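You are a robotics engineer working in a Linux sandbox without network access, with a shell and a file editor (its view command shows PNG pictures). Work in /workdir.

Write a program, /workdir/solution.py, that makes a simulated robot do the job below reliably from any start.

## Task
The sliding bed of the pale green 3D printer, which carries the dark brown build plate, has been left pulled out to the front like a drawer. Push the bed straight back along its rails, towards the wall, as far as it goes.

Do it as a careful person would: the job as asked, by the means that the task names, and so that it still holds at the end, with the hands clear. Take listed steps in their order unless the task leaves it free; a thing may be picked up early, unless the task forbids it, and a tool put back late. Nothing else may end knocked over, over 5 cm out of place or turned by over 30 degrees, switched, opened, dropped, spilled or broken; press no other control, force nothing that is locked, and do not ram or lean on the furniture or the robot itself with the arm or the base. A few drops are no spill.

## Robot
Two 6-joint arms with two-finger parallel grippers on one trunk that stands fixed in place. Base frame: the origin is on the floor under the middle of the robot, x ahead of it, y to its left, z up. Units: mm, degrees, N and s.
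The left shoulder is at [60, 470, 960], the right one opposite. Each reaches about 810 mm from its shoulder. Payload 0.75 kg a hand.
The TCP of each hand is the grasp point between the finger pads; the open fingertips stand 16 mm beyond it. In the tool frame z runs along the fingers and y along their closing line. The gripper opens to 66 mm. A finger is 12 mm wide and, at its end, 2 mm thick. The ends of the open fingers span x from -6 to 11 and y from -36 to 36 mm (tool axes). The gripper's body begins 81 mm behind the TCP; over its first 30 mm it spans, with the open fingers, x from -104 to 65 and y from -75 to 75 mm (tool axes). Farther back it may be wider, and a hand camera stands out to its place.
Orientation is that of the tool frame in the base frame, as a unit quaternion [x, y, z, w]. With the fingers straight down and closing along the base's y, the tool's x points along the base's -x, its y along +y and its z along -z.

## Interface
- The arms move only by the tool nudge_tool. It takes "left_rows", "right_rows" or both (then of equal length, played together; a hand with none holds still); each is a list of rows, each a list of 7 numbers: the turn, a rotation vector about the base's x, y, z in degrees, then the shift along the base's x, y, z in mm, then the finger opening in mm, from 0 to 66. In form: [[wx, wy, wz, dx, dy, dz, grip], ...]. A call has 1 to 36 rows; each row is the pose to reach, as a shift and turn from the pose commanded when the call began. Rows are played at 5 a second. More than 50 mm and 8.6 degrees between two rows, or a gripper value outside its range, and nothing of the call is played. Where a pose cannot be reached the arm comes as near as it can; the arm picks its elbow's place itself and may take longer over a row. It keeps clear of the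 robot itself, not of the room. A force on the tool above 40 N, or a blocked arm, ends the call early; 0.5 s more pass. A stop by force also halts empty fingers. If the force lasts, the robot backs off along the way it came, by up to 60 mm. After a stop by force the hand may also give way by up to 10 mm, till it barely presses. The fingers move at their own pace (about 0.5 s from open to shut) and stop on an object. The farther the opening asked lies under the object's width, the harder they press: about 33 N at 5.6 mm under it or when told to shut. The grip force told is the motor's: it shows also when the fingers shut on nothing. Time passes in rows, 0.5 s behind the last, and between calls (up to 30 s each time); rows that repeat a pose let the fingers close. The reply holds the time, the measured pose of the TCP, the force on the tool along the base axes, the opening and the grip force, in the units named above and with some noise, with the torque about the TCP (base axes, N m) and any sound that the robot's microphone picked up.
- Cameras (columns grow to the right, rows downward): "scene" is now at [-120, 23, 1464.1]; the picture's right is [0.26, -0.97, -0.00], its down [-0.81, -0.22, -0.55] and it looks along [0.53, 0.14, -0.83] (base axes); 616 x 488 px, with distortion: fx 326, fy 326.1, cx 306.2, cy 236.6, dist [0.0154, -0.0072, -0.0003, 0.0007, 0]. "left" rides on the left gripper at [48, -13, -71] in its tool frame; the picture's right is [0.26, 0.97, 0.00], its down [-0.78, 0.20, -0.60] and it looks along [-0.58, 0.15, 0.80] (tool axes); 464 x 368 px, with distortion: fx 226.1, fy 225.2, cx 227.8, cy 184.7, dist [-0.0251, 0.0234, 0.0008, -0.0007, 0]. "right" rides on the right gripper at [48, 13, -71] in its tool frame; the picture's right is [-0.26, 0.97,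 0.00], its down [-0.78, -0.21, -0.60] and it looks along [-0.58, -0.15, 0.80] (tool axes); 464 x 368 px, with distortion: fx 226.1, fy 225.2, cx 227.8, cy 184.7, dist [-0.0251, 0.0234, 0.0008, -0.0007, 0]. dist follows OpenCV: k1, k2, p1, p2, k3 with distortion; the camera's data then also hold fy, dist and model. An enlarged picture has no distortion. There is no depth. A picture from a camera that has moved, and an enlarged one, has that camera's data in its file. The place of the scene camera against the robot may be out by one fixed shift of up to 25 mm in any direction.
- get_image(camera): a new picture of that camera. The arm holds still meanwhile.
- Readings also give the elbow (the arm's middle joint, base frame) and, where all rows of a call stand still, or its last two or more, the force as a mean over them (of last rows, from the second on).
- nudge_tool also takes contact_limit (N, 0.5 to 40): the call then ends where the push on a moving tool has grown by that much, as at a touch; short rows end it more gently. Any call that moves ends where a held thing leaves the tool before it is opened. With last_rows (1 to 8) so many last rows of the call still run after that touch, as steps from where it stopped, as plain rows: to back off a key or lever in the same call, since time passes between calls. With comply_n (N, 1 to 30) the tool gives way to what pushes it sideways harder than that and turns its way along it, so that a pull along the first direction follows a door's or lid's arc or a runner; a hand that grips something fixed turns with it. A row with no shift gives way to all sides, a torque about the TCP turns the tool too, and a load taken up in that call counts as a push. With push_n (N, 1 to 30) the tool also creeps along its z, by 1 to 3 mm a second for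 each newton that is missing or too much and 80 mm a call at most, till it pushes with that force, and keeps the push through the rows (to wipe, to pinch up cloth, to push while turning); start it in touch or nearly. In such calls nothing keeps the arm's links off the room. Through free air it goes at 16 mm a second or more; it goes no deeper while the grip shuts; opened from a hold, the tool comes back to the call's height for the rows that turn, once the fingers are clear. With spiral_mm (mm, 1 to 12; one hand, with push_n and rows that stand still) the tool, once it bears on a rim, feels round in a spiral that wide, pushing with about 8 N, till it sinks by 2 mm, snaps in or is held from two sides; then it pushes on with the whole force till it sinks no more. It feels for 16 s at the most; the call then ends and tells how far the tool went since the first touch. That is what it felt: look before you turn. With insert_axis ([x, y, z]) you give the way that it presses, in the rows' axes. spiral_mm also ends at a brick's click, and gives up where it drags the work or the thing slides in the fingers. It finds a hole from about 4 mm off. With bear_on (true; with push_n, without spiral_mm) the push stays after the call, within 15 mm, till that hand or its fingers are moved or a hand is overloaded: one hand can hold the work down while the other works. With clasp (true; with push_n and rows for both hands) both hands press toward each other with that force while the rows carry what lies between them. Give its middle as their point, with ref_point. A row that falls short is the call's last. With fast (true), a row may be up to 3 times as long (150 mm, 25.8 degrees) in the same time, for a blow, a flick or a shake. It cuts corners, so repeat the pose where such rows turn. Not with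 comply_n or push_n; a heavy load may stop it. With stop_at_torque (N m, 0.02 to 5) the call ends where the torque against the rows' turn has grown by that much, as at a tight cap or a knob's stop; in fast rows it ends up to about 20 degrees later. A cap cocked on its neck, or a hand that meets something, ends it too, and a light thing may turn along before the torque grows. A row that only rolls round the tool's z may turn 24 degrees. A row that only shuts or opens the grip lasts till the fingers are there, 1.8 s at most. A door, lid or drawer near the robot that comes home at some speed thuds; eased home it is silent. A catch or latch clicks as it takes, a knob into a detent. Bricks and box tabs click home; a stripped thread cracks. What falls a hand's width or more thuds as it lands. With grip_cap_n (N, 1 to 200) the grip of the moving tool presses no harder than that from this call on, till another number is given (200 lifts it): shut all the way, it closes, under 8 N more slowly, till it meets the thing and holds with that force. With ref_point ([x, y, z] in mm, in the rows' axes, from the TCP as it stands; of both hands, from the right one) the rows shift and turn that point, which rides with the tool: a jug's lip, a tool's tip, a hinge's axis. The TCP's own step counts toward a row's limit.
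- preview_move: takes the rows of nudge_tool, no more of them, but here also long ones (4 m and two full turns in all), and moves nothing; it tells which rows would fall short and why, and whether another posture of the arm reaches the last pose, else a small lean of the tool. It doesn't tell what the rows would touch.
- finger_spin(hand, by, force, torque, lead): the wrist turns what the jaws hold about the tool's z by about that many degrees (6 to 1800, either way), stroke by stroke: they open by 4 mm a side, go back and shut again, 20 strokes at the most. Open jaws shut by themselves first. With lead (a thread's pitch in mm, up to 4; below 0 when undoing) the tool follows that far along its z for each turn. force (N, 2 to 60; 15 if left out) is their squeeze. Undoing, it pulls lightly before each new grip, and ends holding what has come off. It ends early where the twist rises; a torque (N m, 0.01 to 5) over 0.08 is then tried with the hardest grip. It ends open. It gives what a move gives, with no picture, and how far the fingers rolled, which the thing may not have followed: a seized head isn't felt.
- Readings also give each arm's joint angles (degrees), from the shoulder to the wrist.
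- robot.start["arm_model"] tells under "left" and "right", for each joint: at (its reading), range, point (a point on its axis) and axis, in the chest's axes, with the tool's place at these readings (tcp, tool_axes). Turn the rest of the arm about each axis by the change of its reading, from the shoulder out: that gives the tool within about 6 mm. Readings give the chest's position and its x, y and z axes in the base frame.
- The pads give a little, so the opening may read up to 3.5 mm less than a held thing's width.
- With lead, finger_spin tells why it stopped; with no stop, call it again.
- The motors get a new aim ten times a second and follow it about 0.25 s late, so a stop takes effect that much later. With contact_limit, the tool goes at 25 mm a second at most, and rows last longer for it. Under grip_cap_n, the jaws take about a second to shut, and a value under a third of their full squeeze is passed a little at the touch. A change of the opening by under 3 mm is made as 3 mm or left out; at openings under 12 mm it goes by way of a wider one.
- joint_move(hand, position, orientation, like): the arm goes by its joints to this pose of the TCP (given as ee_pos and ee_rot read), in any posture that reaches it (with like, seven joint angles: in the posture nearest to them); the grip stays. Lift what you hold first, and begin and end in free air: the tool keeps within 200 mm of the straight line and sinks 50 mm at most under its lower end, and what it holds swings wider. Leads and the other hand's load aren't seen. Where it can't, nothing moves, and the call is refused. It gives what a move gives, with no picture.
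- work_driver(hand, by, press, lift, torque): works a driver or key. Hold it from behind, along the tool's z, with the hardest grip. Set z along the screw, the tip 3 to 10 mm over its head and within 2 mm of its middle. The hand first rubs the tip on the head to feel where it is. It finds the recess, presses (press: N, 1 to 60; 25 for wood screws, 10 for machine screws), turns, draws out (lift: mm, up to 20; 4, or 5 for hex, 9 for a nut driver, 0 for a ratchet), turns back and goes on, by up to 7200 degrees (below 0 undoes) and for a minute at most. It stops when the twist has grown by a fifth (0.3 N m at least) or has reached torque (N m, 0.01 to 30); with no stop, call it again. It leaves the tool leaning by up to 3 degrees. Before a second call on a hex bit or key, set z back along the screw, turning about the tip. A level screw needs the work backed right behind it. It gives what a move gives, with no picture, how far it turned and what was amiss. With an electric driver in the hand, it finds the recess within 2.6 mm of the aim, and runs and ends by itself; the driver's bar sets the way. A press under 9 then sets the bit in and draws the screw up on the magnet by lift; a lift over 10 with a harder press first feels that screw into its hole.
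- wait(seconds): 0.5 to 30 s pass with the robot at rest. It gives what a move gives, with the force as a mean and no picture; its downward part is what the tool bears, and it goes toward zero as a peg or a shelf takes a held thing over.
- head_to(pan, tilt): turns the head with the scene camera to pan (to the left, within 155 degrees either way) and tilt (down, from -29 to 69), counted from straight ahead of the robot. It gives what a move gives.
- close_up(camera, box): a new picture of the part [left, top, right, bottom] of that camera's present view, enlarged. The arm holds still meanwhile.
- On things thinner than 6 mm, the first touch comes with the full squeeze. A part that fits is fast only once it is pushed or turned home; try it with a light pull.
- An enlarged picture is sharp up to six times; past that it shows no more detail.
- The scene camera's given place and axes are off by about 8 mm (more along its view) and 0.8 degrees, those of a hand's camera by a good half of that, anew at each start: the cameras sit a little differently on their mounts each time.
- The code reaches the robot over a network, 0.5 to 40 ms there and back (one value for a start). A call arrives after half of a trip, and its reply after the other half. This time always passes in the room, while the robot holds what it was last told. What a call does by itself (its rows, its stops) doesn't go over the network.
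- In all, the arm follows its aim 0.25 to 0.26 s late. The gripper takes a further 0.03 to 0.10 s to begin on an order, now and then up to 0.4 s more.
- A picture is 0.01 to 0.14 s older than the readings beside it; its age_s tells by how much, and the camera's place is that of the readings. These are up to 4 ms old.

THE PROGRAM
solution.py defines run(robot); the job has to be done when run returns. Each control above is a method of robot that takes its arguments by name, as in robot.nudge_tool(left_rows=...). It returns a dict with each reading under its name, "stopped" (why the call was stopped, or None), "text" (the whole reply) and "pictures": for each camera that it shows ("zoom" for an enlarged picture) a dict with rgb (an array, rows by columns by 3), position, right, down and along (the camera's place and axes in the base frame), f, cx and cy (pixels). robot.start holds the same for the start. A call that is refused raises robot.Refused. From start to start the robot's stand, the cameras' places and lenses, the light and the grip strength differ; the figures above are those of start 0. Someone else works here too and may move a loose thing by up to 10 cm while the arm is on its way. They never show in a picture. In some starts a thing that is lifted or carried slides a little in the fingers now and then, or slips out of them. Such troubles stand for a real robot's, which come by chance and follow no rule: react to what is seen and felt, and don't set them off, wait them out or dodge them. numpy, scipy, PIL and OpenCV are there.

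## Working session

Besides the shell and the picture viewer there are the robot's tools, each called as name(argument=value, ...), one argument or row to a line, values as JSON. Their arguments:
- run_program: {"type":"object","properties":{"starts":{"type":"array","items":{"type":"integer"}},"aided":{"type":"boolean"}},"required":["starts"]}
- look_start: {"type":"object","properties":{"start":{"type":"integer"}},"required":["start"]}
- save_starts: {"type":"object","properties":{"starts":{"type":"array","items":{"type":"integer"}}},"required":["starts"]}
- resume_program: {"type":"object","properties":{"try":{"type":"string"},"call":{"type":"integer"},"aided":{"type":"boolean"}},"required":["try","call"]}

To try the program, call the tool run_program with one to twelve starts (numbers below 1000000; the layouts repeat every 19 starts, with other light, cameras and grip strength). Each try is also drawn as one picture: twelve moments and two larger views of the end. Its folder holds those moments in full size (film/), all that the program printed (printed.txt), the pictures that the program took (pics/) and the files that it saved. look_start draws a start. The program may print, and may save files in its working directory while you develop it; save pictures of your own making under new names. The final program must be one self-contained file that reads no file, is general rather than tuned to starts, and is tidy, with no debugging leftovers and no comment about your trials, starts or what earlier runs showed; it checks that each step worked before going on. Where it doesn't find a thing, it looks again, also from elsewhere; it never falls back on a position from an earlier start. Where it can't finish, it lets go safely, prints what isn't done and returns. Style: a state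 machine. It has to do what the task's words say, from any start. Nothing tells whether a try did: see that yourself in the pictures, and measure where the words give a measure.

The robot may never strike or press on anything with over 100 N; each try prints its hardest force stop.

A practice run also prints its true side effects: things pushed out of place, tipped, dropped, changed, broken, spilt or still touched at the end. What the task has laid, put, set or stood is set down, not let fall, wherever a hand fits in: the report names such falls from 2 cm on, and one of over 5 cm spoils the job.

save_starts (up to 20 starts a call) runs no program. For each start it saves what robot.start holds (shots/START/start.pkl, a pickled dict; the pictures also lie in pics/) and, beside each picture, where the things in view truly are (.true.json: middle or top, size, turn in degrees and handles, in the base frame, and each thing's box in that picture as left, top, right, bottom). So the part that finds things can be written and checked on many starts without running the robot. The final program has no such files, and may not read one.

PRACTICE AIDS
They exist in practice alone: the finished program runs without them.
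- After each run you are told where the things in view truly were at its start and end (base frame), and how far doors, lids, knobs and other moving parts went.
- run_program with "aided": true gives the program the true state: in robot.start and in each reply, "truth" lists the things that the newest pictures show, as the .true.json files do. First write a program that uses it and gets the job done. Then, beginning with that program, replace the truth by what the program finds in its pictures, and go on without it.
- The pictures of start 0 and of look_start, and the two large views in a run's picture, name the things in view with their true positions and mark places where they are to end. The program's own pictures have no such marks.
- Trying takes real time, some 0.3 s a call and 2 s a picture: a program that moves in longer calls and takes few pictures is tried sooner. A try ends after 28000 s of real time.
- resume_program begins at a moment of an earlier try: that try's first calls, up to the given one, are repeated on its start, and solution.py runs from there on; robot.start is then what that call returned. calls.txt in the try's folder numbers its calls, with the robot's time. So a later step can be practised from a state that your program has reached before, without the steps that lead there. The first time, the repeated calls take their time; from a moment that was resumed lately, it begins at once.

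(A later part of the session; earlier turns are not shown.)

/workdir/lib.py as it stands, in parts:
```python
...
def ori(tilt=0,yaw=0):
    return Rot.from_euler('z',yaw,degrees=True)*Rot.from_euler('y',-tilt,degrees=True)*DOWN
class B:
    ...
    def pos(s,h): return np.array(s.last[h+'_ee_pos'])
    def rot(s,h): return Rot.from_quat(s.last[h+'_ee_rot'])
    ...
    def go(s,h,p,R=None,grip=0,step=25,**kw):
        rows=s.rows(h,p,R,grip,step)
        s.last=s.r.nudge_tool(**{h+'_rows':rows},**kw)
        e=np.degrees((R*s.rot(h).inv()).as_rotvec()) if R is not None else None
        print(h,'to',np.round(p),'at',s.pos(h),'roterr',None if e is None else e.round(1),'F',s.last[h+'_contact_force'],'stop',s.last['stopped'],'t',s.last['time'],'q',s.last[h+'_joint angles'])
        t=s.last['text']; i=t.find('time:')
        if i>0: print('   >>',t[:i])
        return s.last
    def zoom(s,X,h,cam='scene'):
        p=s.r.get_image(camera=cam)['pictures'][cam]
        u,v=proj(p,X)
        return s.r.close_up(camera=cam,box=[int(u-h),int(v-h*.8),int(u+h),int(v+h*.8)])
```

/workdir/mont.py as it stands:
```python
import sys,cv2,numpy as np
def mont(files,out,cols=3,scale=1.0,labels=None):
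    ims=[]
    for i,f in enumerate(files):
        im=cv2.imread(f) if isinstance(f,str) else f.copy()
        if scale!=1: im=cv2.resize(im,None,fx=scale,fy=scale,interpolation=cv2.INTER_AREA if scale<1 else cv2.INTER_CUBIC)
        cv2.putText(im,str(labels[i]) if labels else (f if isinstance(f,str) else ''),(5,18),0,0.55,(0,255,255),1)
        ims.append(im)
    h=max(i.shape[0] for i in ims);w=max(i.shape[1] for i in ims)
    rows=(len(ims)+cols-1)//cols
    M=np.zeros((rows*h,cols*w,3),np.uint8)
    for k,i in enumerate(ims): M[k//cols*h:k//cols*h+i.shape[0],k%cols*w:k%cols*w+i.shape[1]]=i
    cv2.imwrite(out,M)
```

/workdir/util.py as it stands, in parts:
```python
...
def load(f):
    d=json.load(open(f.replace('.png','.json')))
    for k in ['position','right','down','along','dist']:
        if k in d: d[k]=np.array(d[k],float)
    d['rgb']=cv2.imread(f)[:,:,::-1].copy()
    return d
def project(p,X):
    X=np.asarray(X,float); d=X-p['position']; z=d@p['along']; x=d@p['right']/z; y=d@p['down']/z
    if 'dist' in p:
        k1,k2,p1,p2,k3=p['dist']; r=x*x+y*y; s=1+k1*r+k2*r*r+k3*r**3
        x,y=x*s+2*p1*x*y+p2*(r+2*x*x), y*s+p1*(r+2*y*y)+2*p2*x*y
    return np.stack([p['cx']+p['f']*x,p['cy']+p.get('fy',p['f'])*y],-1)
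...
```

run_program(
  starts=[1],
  aided=true,
)

```text
start 1: the program ran to its end; ended at 39 s after 48 calls; force stops 0; side effects: printer bed was not taken as far as it goes; picture: runs/004_start1/film.png
truly, at the start (base frame, mm): printer bed middle [365.0, 56.0, 836.0], slid to -50.0 (shut -50.0, open 160.0); dryer tube middle [391.0, -201.0, 1188.0]; textured build plate middle [358.0, 55.0, 845.0], turned -90.0 degrees; filament spool middle [385.0, -316.0, 951.0], turned -90.0 degrees; print head middle [508.0, 1.0, 1120.0], slid to -0.0 (shut -180.0, open 75.0); printer gantry middle [549.0, 45.0, 1085.0], slid to 200.0 (shut 0.0, open 210.0); feed tube middle [429.0, -153.0, 1285.0]; printer park key middle [250.0, -163.0, 845.0], slid to -0.0 (shut 0.0, open 2.0); left unload key middle [347.0, -265.0, 1299.0], slid to -0.0 (shut 0.0, open 2.0); printer heat key middle [250.0, -143.0, 845.0], slid to -0.0 (shut 0.0, open 2.0); printer model key middle [250.0, -123.0, 845.0], slid to -0.0 (shut 0.0, open 2.0); dryer tube middle [495.0, -247.0, 1195.0]; printer print key middle [250.0, -103.0, 845.0], slid to -0.0 (shut 0.0, open 2.0); filament feeder middle [422.0, -326.0, 1222.0], turned -107.0 degrees; left feed key middle [347.0, -265.0, 1325.0], slid to -0.0 (shut 0.0, open 2.0); feed tube middle [443.0, -71.0, 1294.0]
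truly, at the end (base frame, mm): printer bed middle [416.0, 56.0, 836.0], slid to 0.4 (shut -50.0, open 160.0); right unload key middle [326.0, -332.0, 1299.0], slid to -0.0 (shut 0.0, open 2.0); dryer tube middle [391.0, -204.0, 1180.0]; dryer door middle [331.0, -443.0, 958.0], turned to 0.0 degrees (shut 0.0, open 92.0); right feeder spindle middle [401.0, -388.0, 1184.0], turned to 0.0 degrees (shut 0.0, open 360.0); filament spool middle [385.0, -316.0, 951.0], turned -90.0 degrees; left unload key middle [347.0, -265.0, 1299.0], slid to -0.0 (shut 0.0, open 2.0); right feed key middle [326.0, -332.0, 1325.0], slid to -0.0 (shut 0.0, open 2.0); dryer tube middle [376.0, -473.0, 1172.0]; filament feeder middle [422.0, -326.0, 1222.0], turned -107.0 degrees; left feeder spindle middle [441.0, -262.0, 1184.0], turned to 0.0 degrees (shut 0.0, open 360.0); left feed key middle [347.0, -265.0, 1325.0], slid to -0.0 (shut 0.0, open 2.0); printer park key middle [250.0, -163.0, 845.0], slid to -0.0 (shut 0.0, open 2.0); printer heat key middle [250.0, -143.0, 845.0], slid to -0.0 (shut 0.0, open 2.0); printer model key middle [250.0, -123.0, 845.0], slid to -0.0 (shut 0.0, open 2.0); dryer run key middle [323.0, -365.0, 816.0], slid to -0.0 (shut 0.0, open 2.0)
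truly, parts that move: printer bed slides from -50 (shut) to 160 (open) mm: -50 at the start, -50 to 0.4 on the way, 0.4 at the end; print head slides from -180 (shut) to 75 (open) mm: -0 at the start, -0 to -0 on the way, -0 at the end; printer gantry slides from 0 (shut) to 210 (open) mm: 200 at the start, 200 to 200 on the way, 200 at the end; printer park key slides from 0 (shut) to 2 (open) mm: -0 at the start, -0 to -0 on the way, -0 at the end; left unload key slides from 0 (shut) to 2 (open) mm: -0 at the start, -0 to -0 on the way, -0 at the end; printer heat key slides from 0 (shut) to 2 (open) mm: -0 at the start, -0 to -0 on the way, -0 at the end; printer model key slides from 0 (shut) to 2 (open) mm: -0 at the start, -0 to -0 on the way, -0 at the end; printer print key slides from 0 (shut) to 2 (open) mm: -0 at the start, -0 to -0 on the way, -0 at the end
dth: 0.0
left_grip_force: 25.5
left_joint angles: [72.8, 40.9, 0.0, 70.9, -12.3, 65.5, 76.7]
left_elbow: [131.1, 239.0, 1148.0]
right_ee_pos: [165.8, -301.9, 1103.2]
right_ee_rot: [0.0, 1.0, 0.007, -0.003]
right_contact_force: [1.6, 1.5, 2.3]
right_moment: [-0.09, 0.13, 0.02]
right_grip_width: 66.0
right_grip_force: 0.0
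right_joint angles: [57.2, -29.9, 0.0, 109.7, 0.7, 99.7, 57.3]
right_elbow: [6.9, -551.8, 1249.9]
left joints allow a turn about the tool's z of: [250.0, -90.0]
chest position: [0.2, 0.1, 959.9]
chest axes: [[1.0, 0.0, 0.0], [0.0, 1.0, 0.0], [0.0, 0.0, 1.0]]
head pan, tilt: [4.9, 55.0]
stopped in row 3 (left hand): the force on the tool changed by as much as was asked; the commanded pose now lies on the row's line, as far along as the tool got
left to [446. -28. 844.] at [257.1 -26.1 841.8] roterr [ -0.5 -12.1   0.7] F [2.1, -5.3, 1.4] stop stopped in row 3 (left hand): the force on the tool changed by as much as was asked; the commanded pose now lies on the row's line, as far along as the tool got t 33.4 q [72.9, 40.9, 0.0, 70.9, -13.5, 65.3, 77.4]
   bed 0.4 tip [260.7 -26.  826.2]
time: 33.4
left_ee_pos: [257.1, -26.1, 841.8]
left_ee_rot: [0.007, 0.994, 0.003, 0.112]
left_contact_force: [2.1, -5.3, 1.4]
left_moment: [0.11, 0.16, 0.03]
left_grip_width: 0.0
left_grip_force: 25.7
left_joint angles: [72.9, 40.9, 0.0, 70.9, -13.5, 65.3, 77.4]
left_elbow: [131.1, 239.0, 1148.0]
right_ee_pos: [165.8, -301.9, 1103.1]
right_ee_rot: [0.0, 1.0, 0.007, -0.003]
right_contact_force: [1.9, 1.1, 1.3]
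right_moment: [-0.09, 0.13, 0.03]
right_grip_width: 66.0
right_grip_force: 0.1
right_joint angles: [57.2, -29.9, 0.0, 109.8, 0.7, 99.7, 57.3]
right_elbow: [6.9, -551.8, 1249.9]
left joints allow a turn about the tool's z of: [250.0, -90.0]
chest position: [0.2, 0.1, 959.9]
chest axes: [[1.0, 0.0, 0.0], [0.0, 1.0, 0.0], [0.0, 0.0, 1.0]]
head pan, tilt: [4.9, 55.0]
stopped in row 3 (left hand): the force on the tool changed by as much as was asked; the commanded pose now lies on the row's line, as far along as the tool got
left to [217. -26. 852.] at [218.3 -25.7 839.6] roterr None F [5.1, -21.4, -5.6] stop None t 34.4 q [77.1, 39.6, 0.0, 73.7, -13.9, 65.5, 81.7]
left to [188. -26. 920.] at [187.2 -25.1 913.1] roterr None F [0.3, 1.7, -8.2] stop None t 35.7 q [80.7, 33.9, 0.0, 69.3, -13.7, 77.1, 82.8]
left to [ 210  280 1080] at [ 209.6  272.4 1104.3] roterr [ 2.3 -0.1 -0.9] F [4.9, -8.0, 2.7] stop None t 39.1 q [51.7, -21.6, 0.0, 103.3, 1.5, 96.5, 52.7]
0.4
```

```bash
cd /workdir; grep -E "^(left to|right to|   bed)" runs/004_start1/printed.txt | sed 's/; the commanded.*got//'; python3 -c "
from mont import *
import glob
f=sorted(glob.glob('runs/004_start1/pics/*.png'))[3:]
mont([x for x in f if 'left' in x or 'right' in x],'viz/a.png',scale=1.0,cols=4)
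mont([x for x in f if 'zoom' in x],'viz/b.png',cols=3,scale=1)
"
```

```text
right to [ 190. -174. 1097.] at [ 194.9 -171.5 1094.9] roterr None F [6.7, 13.5, 6.6] stop None t 2.4 q [65.4, -3.0, 0.0, 87.0, 0.5, 100.2, 83.7]
right to [ 170 -300 1100] at [ 167.1 -299.7 1104.6] roterr [-1.   0.   0.3] F [4.4, 8.4, 5.7] stop None t 4.1 q [57.3, -29.6, 0.0, 109.2, 0.6, 99.6, 57.6]
left to [ 210  280 1080] at [ 215.2  275.8 1085. ] roterr [ 0.1  0.1 -0.3] F [6.5, -10.8, 5.5] stop None t 6.7 q [51.3, -20.8, 0.0, 106.4, 0.1, 94.3, 51.6]
left to [ 243.   32. 1020.] at [ 238.5   38.7 1019.1] roterr [0.5 0.2 0. ] F [-5.8, 19.2, -7.2] stop None t 9.4 q [67.5, 21.4, 0.0, 68.3, 0.0, 89.8, 67.4]
left to [263.  32. 970.] at [261.8  30.  973.3] roterr [0.3 0.3 0.2] F [0.8, -2.4, 5.6] stop None t 10.6 q [65.4, 25.9, 0.0, 70.1, -0.1, 83.7, 65.2]
left to [213.   2. 970.] at [213.5   6.  967.6] roterr [-0.6  0.   0.2] F [-7.3, 21.1, -5.2] stop None t 11.7 q [71.7, 27.8, 0.0, 68.1, -0.1, 84.8, 71.5]
left to [213. -28. 920.] at [214.1 -29.4 918.8] roterr [-0.7 -0.3 -0.2] F [-6.2, 22.7, -1.7] stop None t 12.9 q [72.8, 37.1, 0.0, 61.4, 0.2, 82.2, 72.9]
left to [203. -28. 885.] at [204.  -29.2 882.7] roterr [ 0.3  0.  -0.2] F [3.4, -10.4, 3.5] stop None t 13.8 q [73.9, 37.4, 0.0, 68.1, 0.1, 74.3, 74.0]
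left to [198. -28. 885.] at [197.6 -26.9 878.3] roterr [-0.5  0.   0.3] F [3.3, -9.6, -0.8] stop None t 15.1 q [74.6, 37.4, 0.0, 68.9, -0.1, 74.2, 74.3]
left to [198. -28. 845.] at [196.8 -29.7 858.2] roterr [0.9 0.3 0. ] F [1.0, -4.9, 6.3] stop None t 17.0 q [74.7, 38.2, 0.0, 71.5, 0.0, 69.4, 74.7]
left to [198. -28. 845.] at [196.9 -29.  844.4] roterr [0.3 0.2 0. ] F [-1.0, 1.1, 4.4] stop None t 18.0 q [74.7, 39.5, 0.0, 71.9, 0.0, 68.2, 74.6]
left to [228. -28. 845.] at [206.7 -26.3 840.4] roterr [-0.3 -0.1  0. ] F [4.5, -12.4, 2.6] stop stopped in row 3 (left hand): the force on the tool changed by as much as was asked t 19.5 q [73.5, 40.3, 0.0, 71.2, 0.1, 68.8, 73.4]
   bed -49.3 tip [206.7 -26.2 824.4]
left to [257. -28. 845.] at [209.1 -27.  842.1] roterr [-0.1 -2.7  0.3] F [2.8, -12.4, 2.3] stop stopped in row 3 (left hand): the force on the tool changed by as much as was asked t 20.9 q [73.4, 40.3, 0.0, 70.9, -0.2, 68.9, 73.1]
   bed -44.7 tip [209.2 -27.  826.1]
left to [286. -28. 845.] at [216.3 -26.2 840.9] roterr [-0.4 -5.9  0.2] F [4.0, -12.4, 2.7] stop stopped in row 4 (left hand): the force on the tool changed by as much as was asked t 22.6 q [73.5, 40.3, 0.0, 71.2, -2.8, 68.0, 74.3]
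   bed -36.3 tip [217.1 -26.1 824.9]
left to [314. -28. 844.] at [224.5 -26.5 840.7] roterr [ -0.1 -10.1   0.5] F [4.1, -12.1, 2.1] stop stopped in row 4 (left hand): the force on the tool changed by as much as was asked t 24.2 q [73.3, 40.3, 0.0, 71.3, -4.5, 67.2, 74.5]
   bed -29.3 tip [225.7 -26.5 824.7]
left to [342. -28. 844.] at [231.5 -25.8 840.7] roterr [ -0.2 -14.7   0.3] F [3.8, -13.9, 2.3] stop stopped in row 4 (left hand): the force on the tool changed by as much as was asked t 25.9 q [72.9, 40.5, 0.0, 71.1, -5.6, 67.0, 74.7]
   bed -23.5 tip [233.  -25.8 824.8]
left to [371. -28. 844.] at [238.1 -25.  839.8] roterr [ -0.5 -18.1   0.7] F [4.7, -13.8, 0.9] stop stopped in row 4 (left hand): the force on the tool changed by as much as was asked t 27.4 q [72.7, 40.7, 0.0, 71.0, -7.2, 66.8, 74.6]
   bed -16.1 tip [240.  -24.9 823.9]
left to [401. -28. 844.] at [242.5 -25.6 842. ] roterr [ -0.5 -17.    0.8] F [5.6, -11.6, 1.9] stop stopped in row 3 (left hand): the force on the tool changed by as much as was asked t 28.8 q [72.7, 40.7, 0.0, 70.6, -8.4, 66.8, 75.0]
   bed -14.3 tip [244.7 -25.5 826.2]
left to [416. -28. 844.] at [248.5 -26.2 840.7] roterr [ -0.5 -15.    0.8] F [5.1, -13.6, 0.7] stop stopped in row 4 (left hand): the force on the tool changed by as much as was asked t 30.5 q [72.8, 40.9, 0.0, 70.7, -10.5, 66.0, 76.0]
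   bed -5.3 tip [251.3 -26.1 824.9]
left to [431. -28. 844.] at [253.9 -25.9 841.2] roterr [ -0.5 -13.3   0.8] F [4.7, -13.2, 1.7] stop stopped in row 3 (left hand): the force on the tool changed by as much as was asked t 32.0 q [72.8, 40.9, 0.0, 70.9, -12.3, 65.5, 76.7]
   bed -1.5 tip [257.1 -25.8 825.5]
left to [446. -28. 844.] at [257.1 -26.1 841.8] roterr [ -0.5 -12.1   0.7] F [2.1, -5.3, 1.4] stop stopped in row 3 (left hand): the force on the tool changed by as much as was asked t 33.4 q [72.9, 40.9, 0.0, 70.9, -13.5, 65.3, 77.4]
   bed 0.4 tip [260.7 -26.  826.2]
left to [217. -26. 852.] at [218.3 -25.7 839.6] roterr None F [5.1, -21.4, -5.6] stop None t 34.4 q [77.1, 39.6, 0.0, 73.7, -13.9, 65.5, 81.7]
left to [188. -26. 920.] at [187.2 -25.1 913.1] roterr None F [0.3, 1.7, -8.2] stop None t 35.7 q [80.7, 33.9, 0.0, 69.3, -13.7, 77.1, 82.8]
left to [ 210  280 1080] at [ 209.6  272.4 1104.3] roterr [ 2.3 -0.1 -0.9] F [4.9, -8.0, 2.7] stop None t 39.1 q [51.7, -21.6, 0.0, 103.3, 1.5, 96.5, 52.7]
```

View /workdir/viz/a.png

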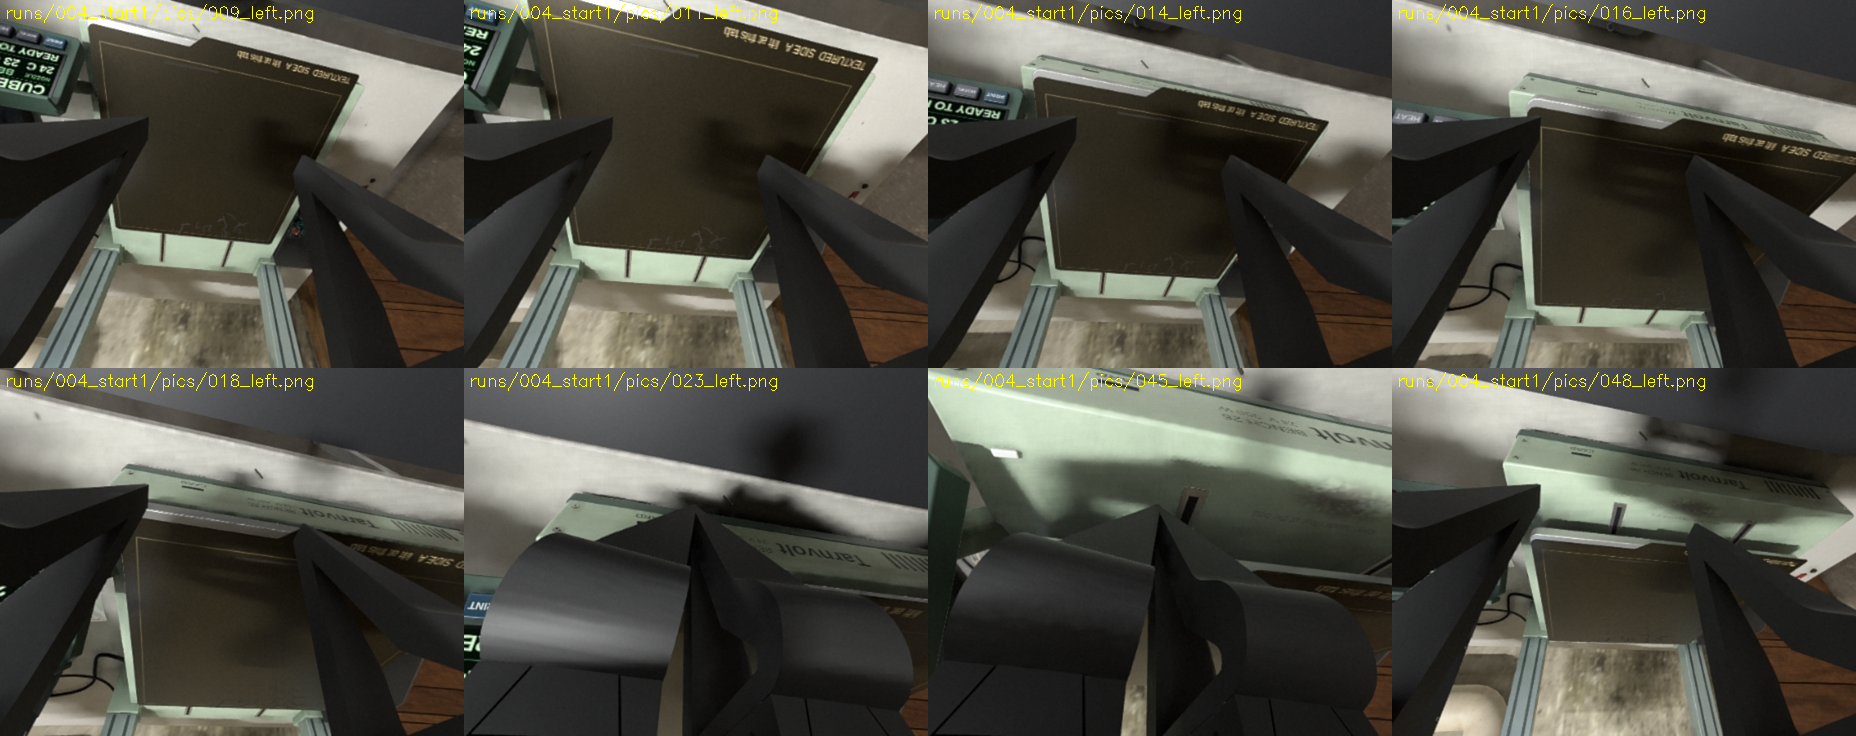

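View /workdir/viz/b.png

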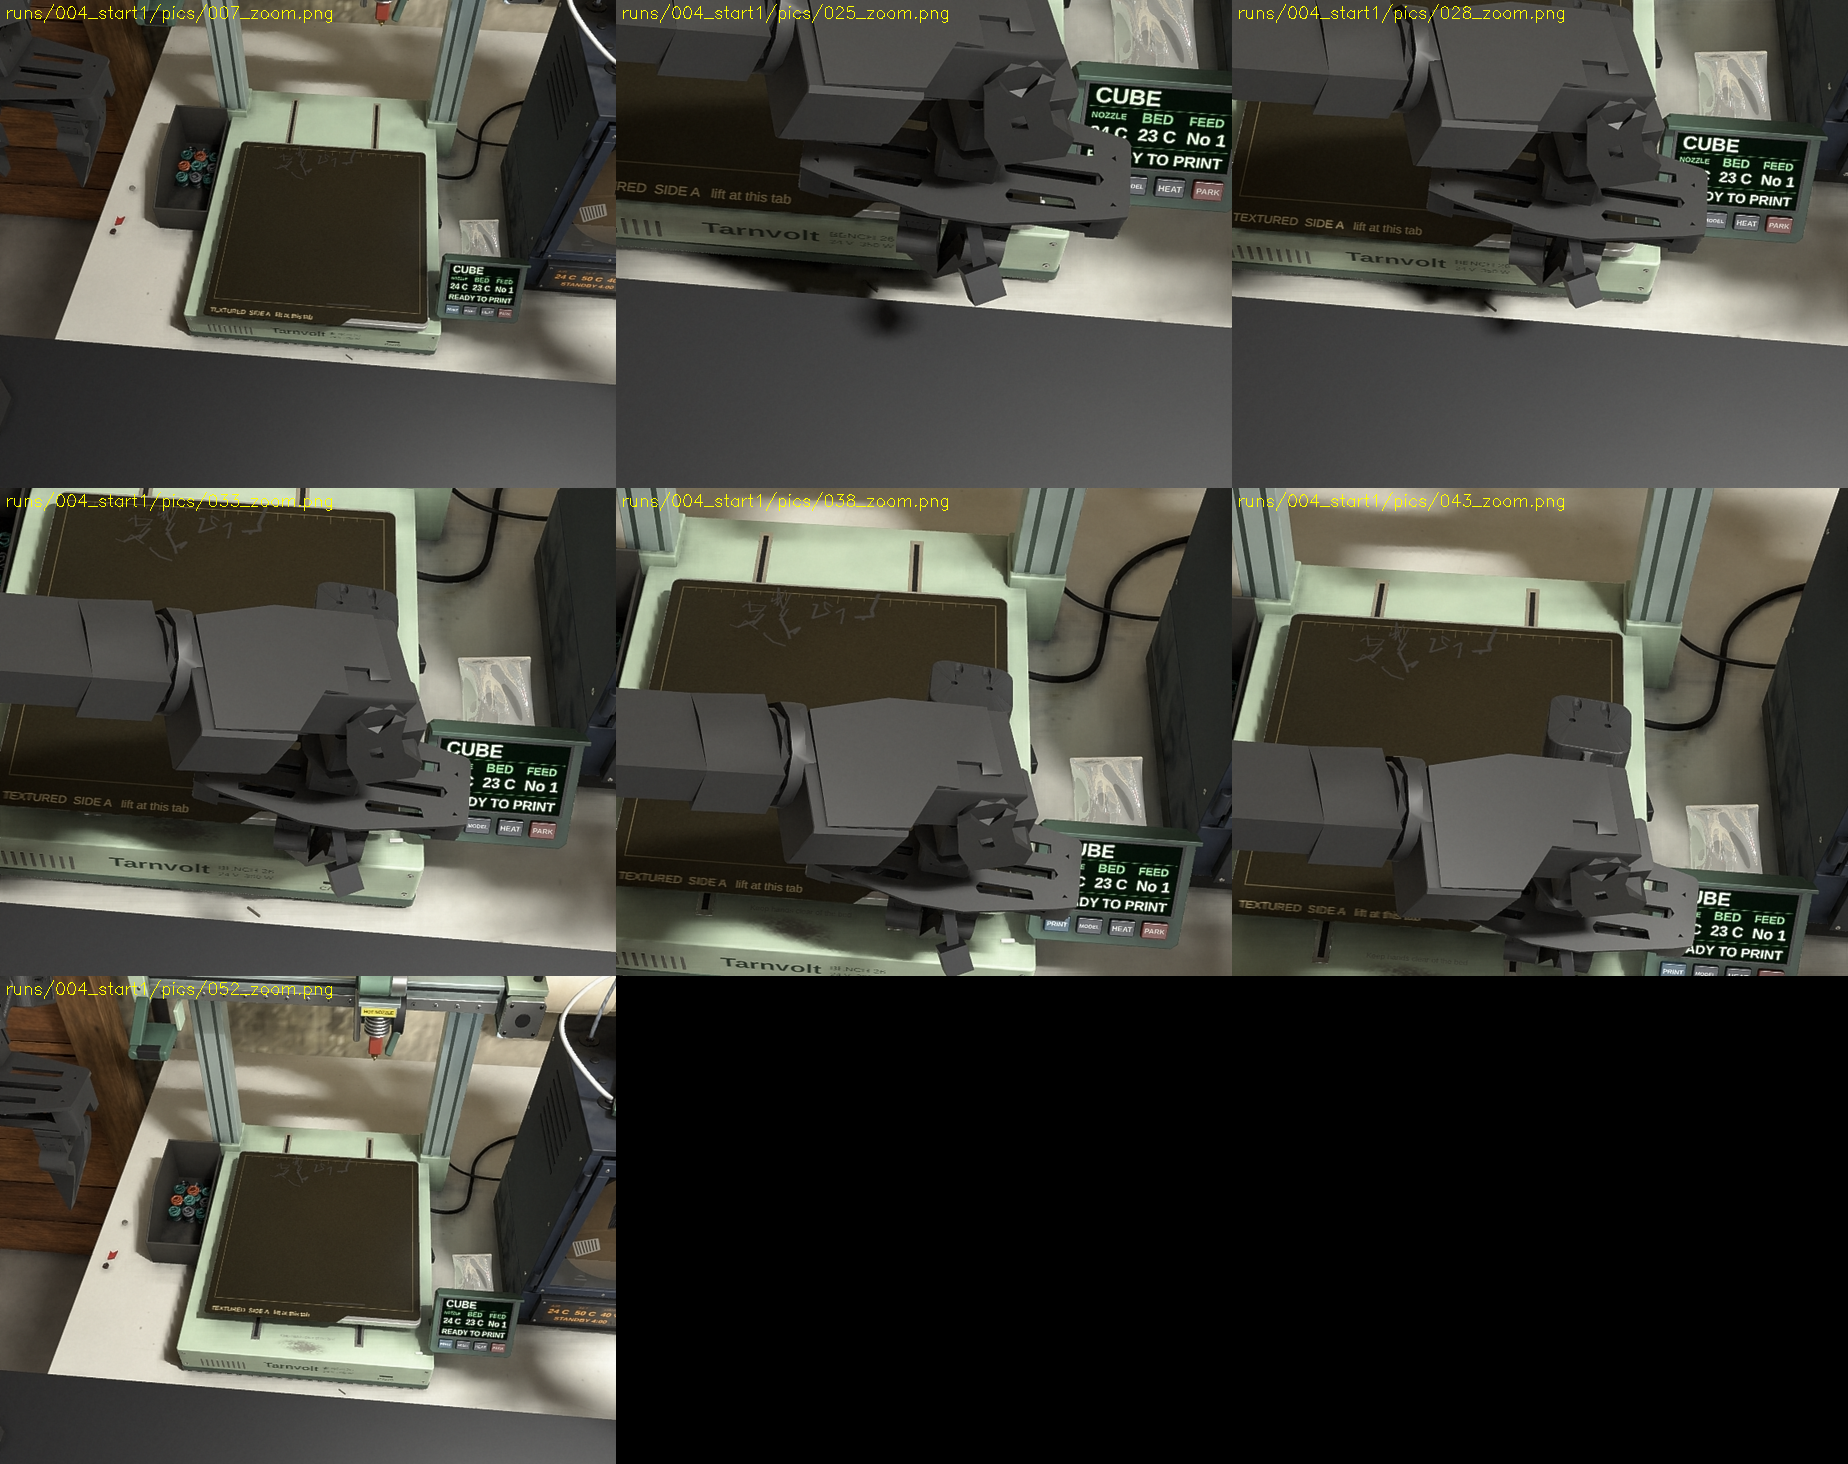

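```bash
cd /workdir; python3 - <<'E'
from util import *
import pickle
# colours of plate, in scene and left cameras
for k in [0,1,2,4,5,6,7,8,9,10,11,12,13,14,16,17,18]:
    d=pickle.load(open(f'shots/{k}/start.pkl','rb'))
    T={}
    for c in ['scene','left','right']:
        for t in json.load(open(f'shots/{k}/pics/000_{c}.true.json'))['things']: T[t['name']]=t
    c=np.array(T['printer bed']['centre'])+[-7,-1,9]
    p=d['pictures']['scene']; im=cv2.blur(p['rgb'],(5,5))
    def at(p,im,X):
        u,v=project(p,X).astype(int); return im[np.clip(v,0,im.shape[0]-1),np.clip(u,0,im.shape[1]-1)]
    l=d['pictures']['left']; iml=cv2.blur(l['rgb'],(5,5))
    print(k,at(p,im,c+[-60,0,0]),at(p,im,c+[0,-80,0]),'deck',at(p,im,[60,200,890]),'base',at(p,im,c+[170,-90,-27]),'| left',iml[40,230],'finger',iml[200,40],iml[300,380],l['f'],p['f'],l['rgb'].shape,p['rgb'].shape, l['dist'][:2])
E
python3 -c "
from mont import *
S=[0,1,2,4,5,6,7,8,9,10,11,12,13,14,16,17,18]
mont([f'shots/{k}/pics/000_left.png' for k in S],'viz/a.png',labels=S,cols=6,scale=.68)
"
```

```text
0 [41 34 21] [31 25 14] deck [49 46 43] base [113 116  94] | left [43 35 23] finger [62 60 56] [23 20 17] 226.1 326.0 (368, 464, 3) (488, 616, 3) [-0.0251  0.0234]
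1 [40 35 23] [41 36 24] deck [47 47 47] base [33 28 17] | left [49 44 33] finger [22 20 17] [44 33 23] 226.1 257.0 (368, 464, 3) (488, 616, 3) [-0.0251  0.0234]
2 [33 29 20] [26 22 13] deck [38 38 41] base [31 26 16] | left [170 185 195] finger [17 16 15] [19 19 18] 226.1 300.6 (368, 464, 3) (488, 616, 3) [-0.0251  0.0234]
4 [41 37 25] [34 29 18] deck [44 44 45] base [46 40 25] | left [37 32 22] finger [20 16 12] [83 52 28] 226.1 279.8 (368, 464, 3) (488, 616, 3) [-0.0251  0.0234]
5 [44 39 26] [44 39 27] deck [54 54 56] base [87 88 71] | left [112 109  96] finger [75 72 63] [76 52 33] 226.1 295.3 (368, 464, 3) (488, 616, 3) [-0.0251  0.0234]
6 [40 36 24] [32 28 18] deck [49 50 51] base [110 122 103] | left [55 51 40] finger [21 19 14] [41 30 21] 226.1 242.1 (368, 464, 3) (488, 616, 3) [-0.0251  0.0234]
7 [37 34 22] [40 36 25] deck [40 41 42] base [30 27 16] | left [70 64 48] finger [30 29 26] [81 53 31] 226.1 244.9 (368, 464, 3) (488, 616, 3) [-0.0251  0.0234]
8 [47 38 26] [41 33 23] deck [56 51 52] base [52 42 29] | left [55 48 36] finger [25 21 16] [30 27 25] 226.1 249.5 (368, 464, 3) (488, 616, 3) [-0.0251  0.0234]
9 [34 28 17] [33 27 17] deck [35 33 33] base [40 36 23] | left [46 41 32] finger [55 52 50] [15 13 10] 226.1 256.0 (368, 464, 3) (488, 616, 3) [-0.0251  0.0234]
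10 [50 44 29] [38 33 22] deck [57 56 56] base [39 33 20] | left [50 45 33] finger [54 56 56] [83 56 35] 226.1 293.8 (368, 464, 3) (488, 616, 3) [-0.0251  0.0234]
11 [41 36 25] [27 24 15] deck [45 43 46] base [40 36 23] | left [44 38 30] finger [17 16 13] [13 12  9] 226.1 297.3 (368, 464, 3) (488, 616, 3) [-0.0251  0.0234]
12 [38 31 19] [49 42 28] deck [77 75 74] base [162 159 140] | left [74 66 54] finger [26 25 20] [67 43 25] 226.1 326.8 (368, 464, 3) (488, 616, 3) [-0.0251  0.0234]
13 [44 39 27] [42 36 25] deck [48 47 49] base [47 40 27] | left [63 55 43] finger [127 111  90] [34 30 27] 226.1 242.7 (368, 464, 3) (488, 616, 3) [-0.0251  0.0234]
14 [42 37 25] [28 25 16] deck [51 51 51] base [36 31 18] | left [66 59 45] finger [17 16 12] [71 46 27] 226.1 312.2 (368, 464, 3) (488, 616, 3) [-0.0251  0.0234]
16 [40 34 22] [29 24 14] deck [48 46 47] base [60 59 45] | left [205 204 186] finger [15 13  8] [17 16 12] 226.1 275.1 (368, 464, 3) (488, 616, 3) [-0.0251  0.0234]
17 [41 36 24] [44 38 26] deck [45 44 46] base [41 35 22] | left [43 40 32] finger [12 11  9] [17 16 14] 226.1 319.4 (368, 464, 3) (488, 616, 3) [-0.0251  0.0234]
18 [38 33 21] [29 23 14] deck [46 45 46] base [105 113  94] | left [39 35 26] finger [27 28 27] [22 19 15] 226.1 301.5 (368, 464, 3) (488, 616, 3) [-0.0251  0.0234]
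```

View /workdir/viz/a.png

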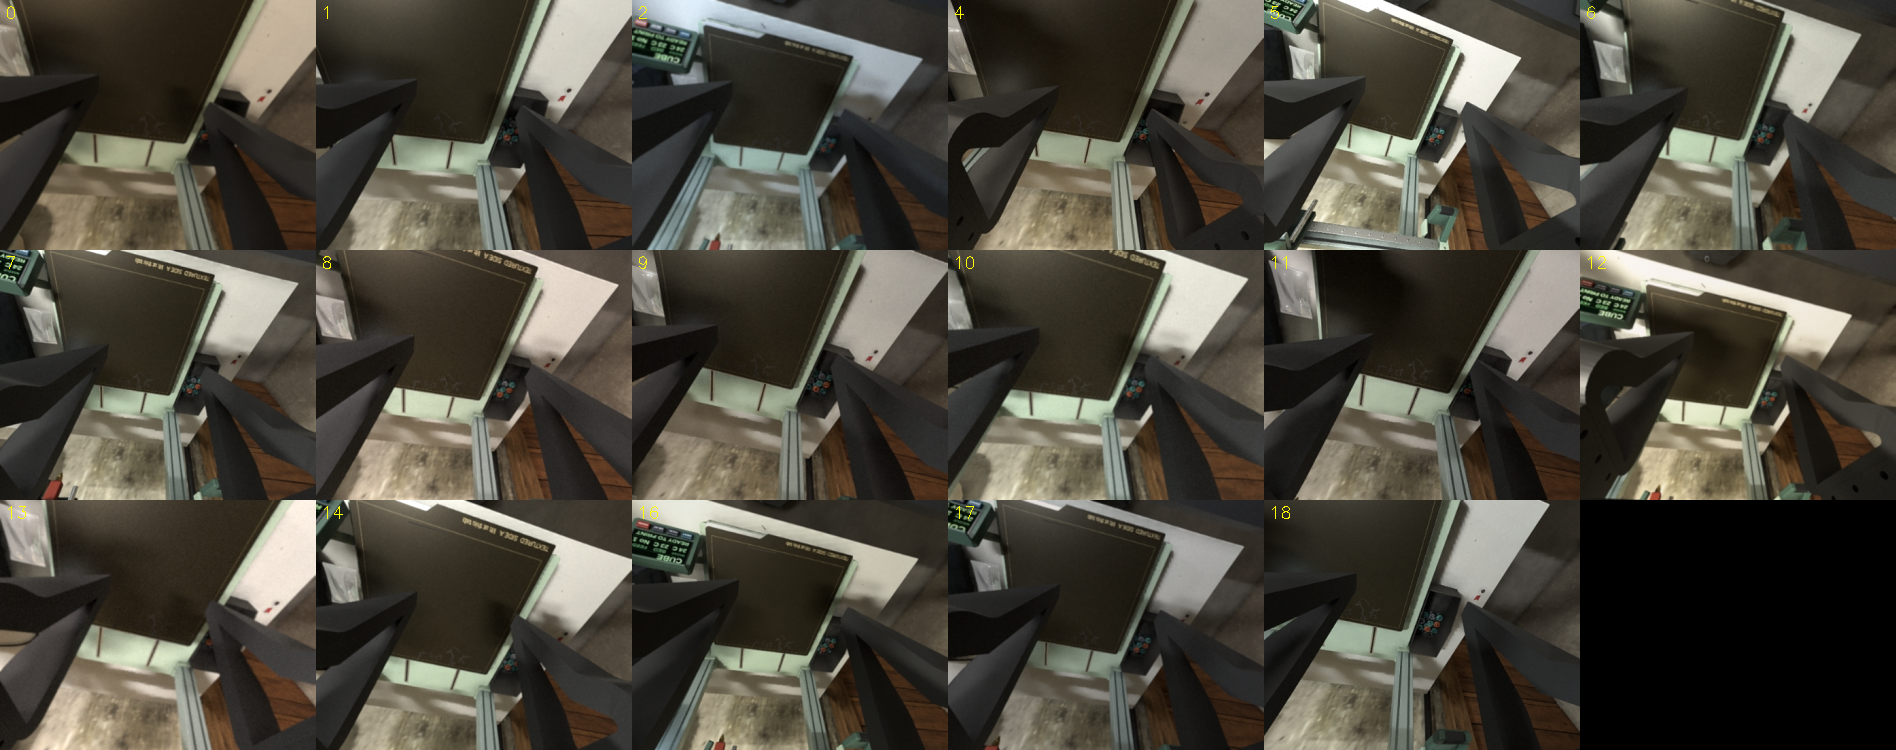

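```bash
cd /workdir; cat > body.py <<'E'
import pickle
def bednow(r):
    t=[t for t in r['truth'] if t['name']=='printer bed']
    return t[0]['now'] if t else None
class C(B):
    def __init__(s,robot):
        super().__init__(robot); s.cp=s.pos('left'); s.cr=s.rot('left')
    def cmd(s,p,R,grip,step=25,**kw):
        d=np.array(p)-s.cp; w=np.degrees((R*s.cr.inv()).as_rotvec())
        n=int(max(1,np.ceil(np.linalg.norm(d)/step),np.ceil(np.linalg.norm(w)/6)))
        rows=[[*map(float,w*k/n),*map(float,d*k/n),grip] for k in range(1,n+1)]
        s.last=s.r.nudge_tool(left_rows=rows,**kw)
        s.cp=np.array(p,float); s.cr=R
        tip=s.pos('left')+16*s.rot('left').apply([0,0,1])
        print('cmd',s.cp.round(1),'err',(s.pos('left')-s.cp).round(1),'tip',tip.round(1),'re',np.degrees((s.rot('left')*R.inv()).as_rotvec()).round(1),'F',s.last['left_contact_force'],'bed',bednow(s.last),s.last['stopped'] or '', [l for l in s.last['text'].split('\n') if 'sound' in l or 'hear' in l])
        return s.last
    def pic(s,name,cam='left'):
        r=s.r.get_image(camera=cam); pickle.dump(r,open(name+'.pkl','wb'))
def run(robot):
    b=C(robot)
    bed=[t for t in robot.start['truth'] if t['name']=='printer bed'][0]
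    H=np.array(bed['handles'][0])+[0,12,0]
    robot.head_to(pan=5,tilt=55)
    p=b.pos('right')
    r=b.go('right',[190,p[1]-20,p[2]+10],None,66)
    b.go('right',[170,-300,1100],ori(),66)
    b.cmd([210,280,1080],ori(),66)
    b.pic('park')
    b.pic('scene','scene')
    pickle.dump(b.zoom(H+[130,90,0],130),open('zoom.pkl','wb'))
    for i,d in enumerate([[-10,50,160],[-20,0,90],[-30,0,45]]):
        b.cmd(H+d,ori(),66)
        b.pic(f'look{i}')
    b.cmd(H+[-30,0,45],ori(),0)
    b.pic('closed')
    b.cmd(H+[-35,0,5],ori(),0,step=10)
    corr=np.zeros(3); n=0
    for x in list(range(-25,170,20))+list(range(185,250,8)):
        t=np.clip((x-20)/130,0,1)*25
        R=ori(t); tip=H+[x,0,-11]
        want=tip-16*R.apply([0,0,1])
        r=b.cmd(want+corr,R,0,step=6)
        e=b.pos('left')-want
        corr[1:]-=0.6*e[1:]
        if r['stopped']: print(r['text']); break
        if bednow(r) and bednow(r)>159.5: n+=1
        if n>=3: break
    b.pic('end_scene','scene'); b.pic('end_left')
    b.cmd(b.cp+[-50,0,15],b.cr,0,step=10)
    b.cmd(b.cp+[-60,0,80],b.cr,66)
    b.pic('after_left')
    b.cmd([210,280,1080],ori(),66)
    pickle.dump(b.zoom(H+[230,90,0],130),open('zoom_end.pkl','wb'))
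E
cat lib.py body.py > solution.py
```

```text
(no output)
```

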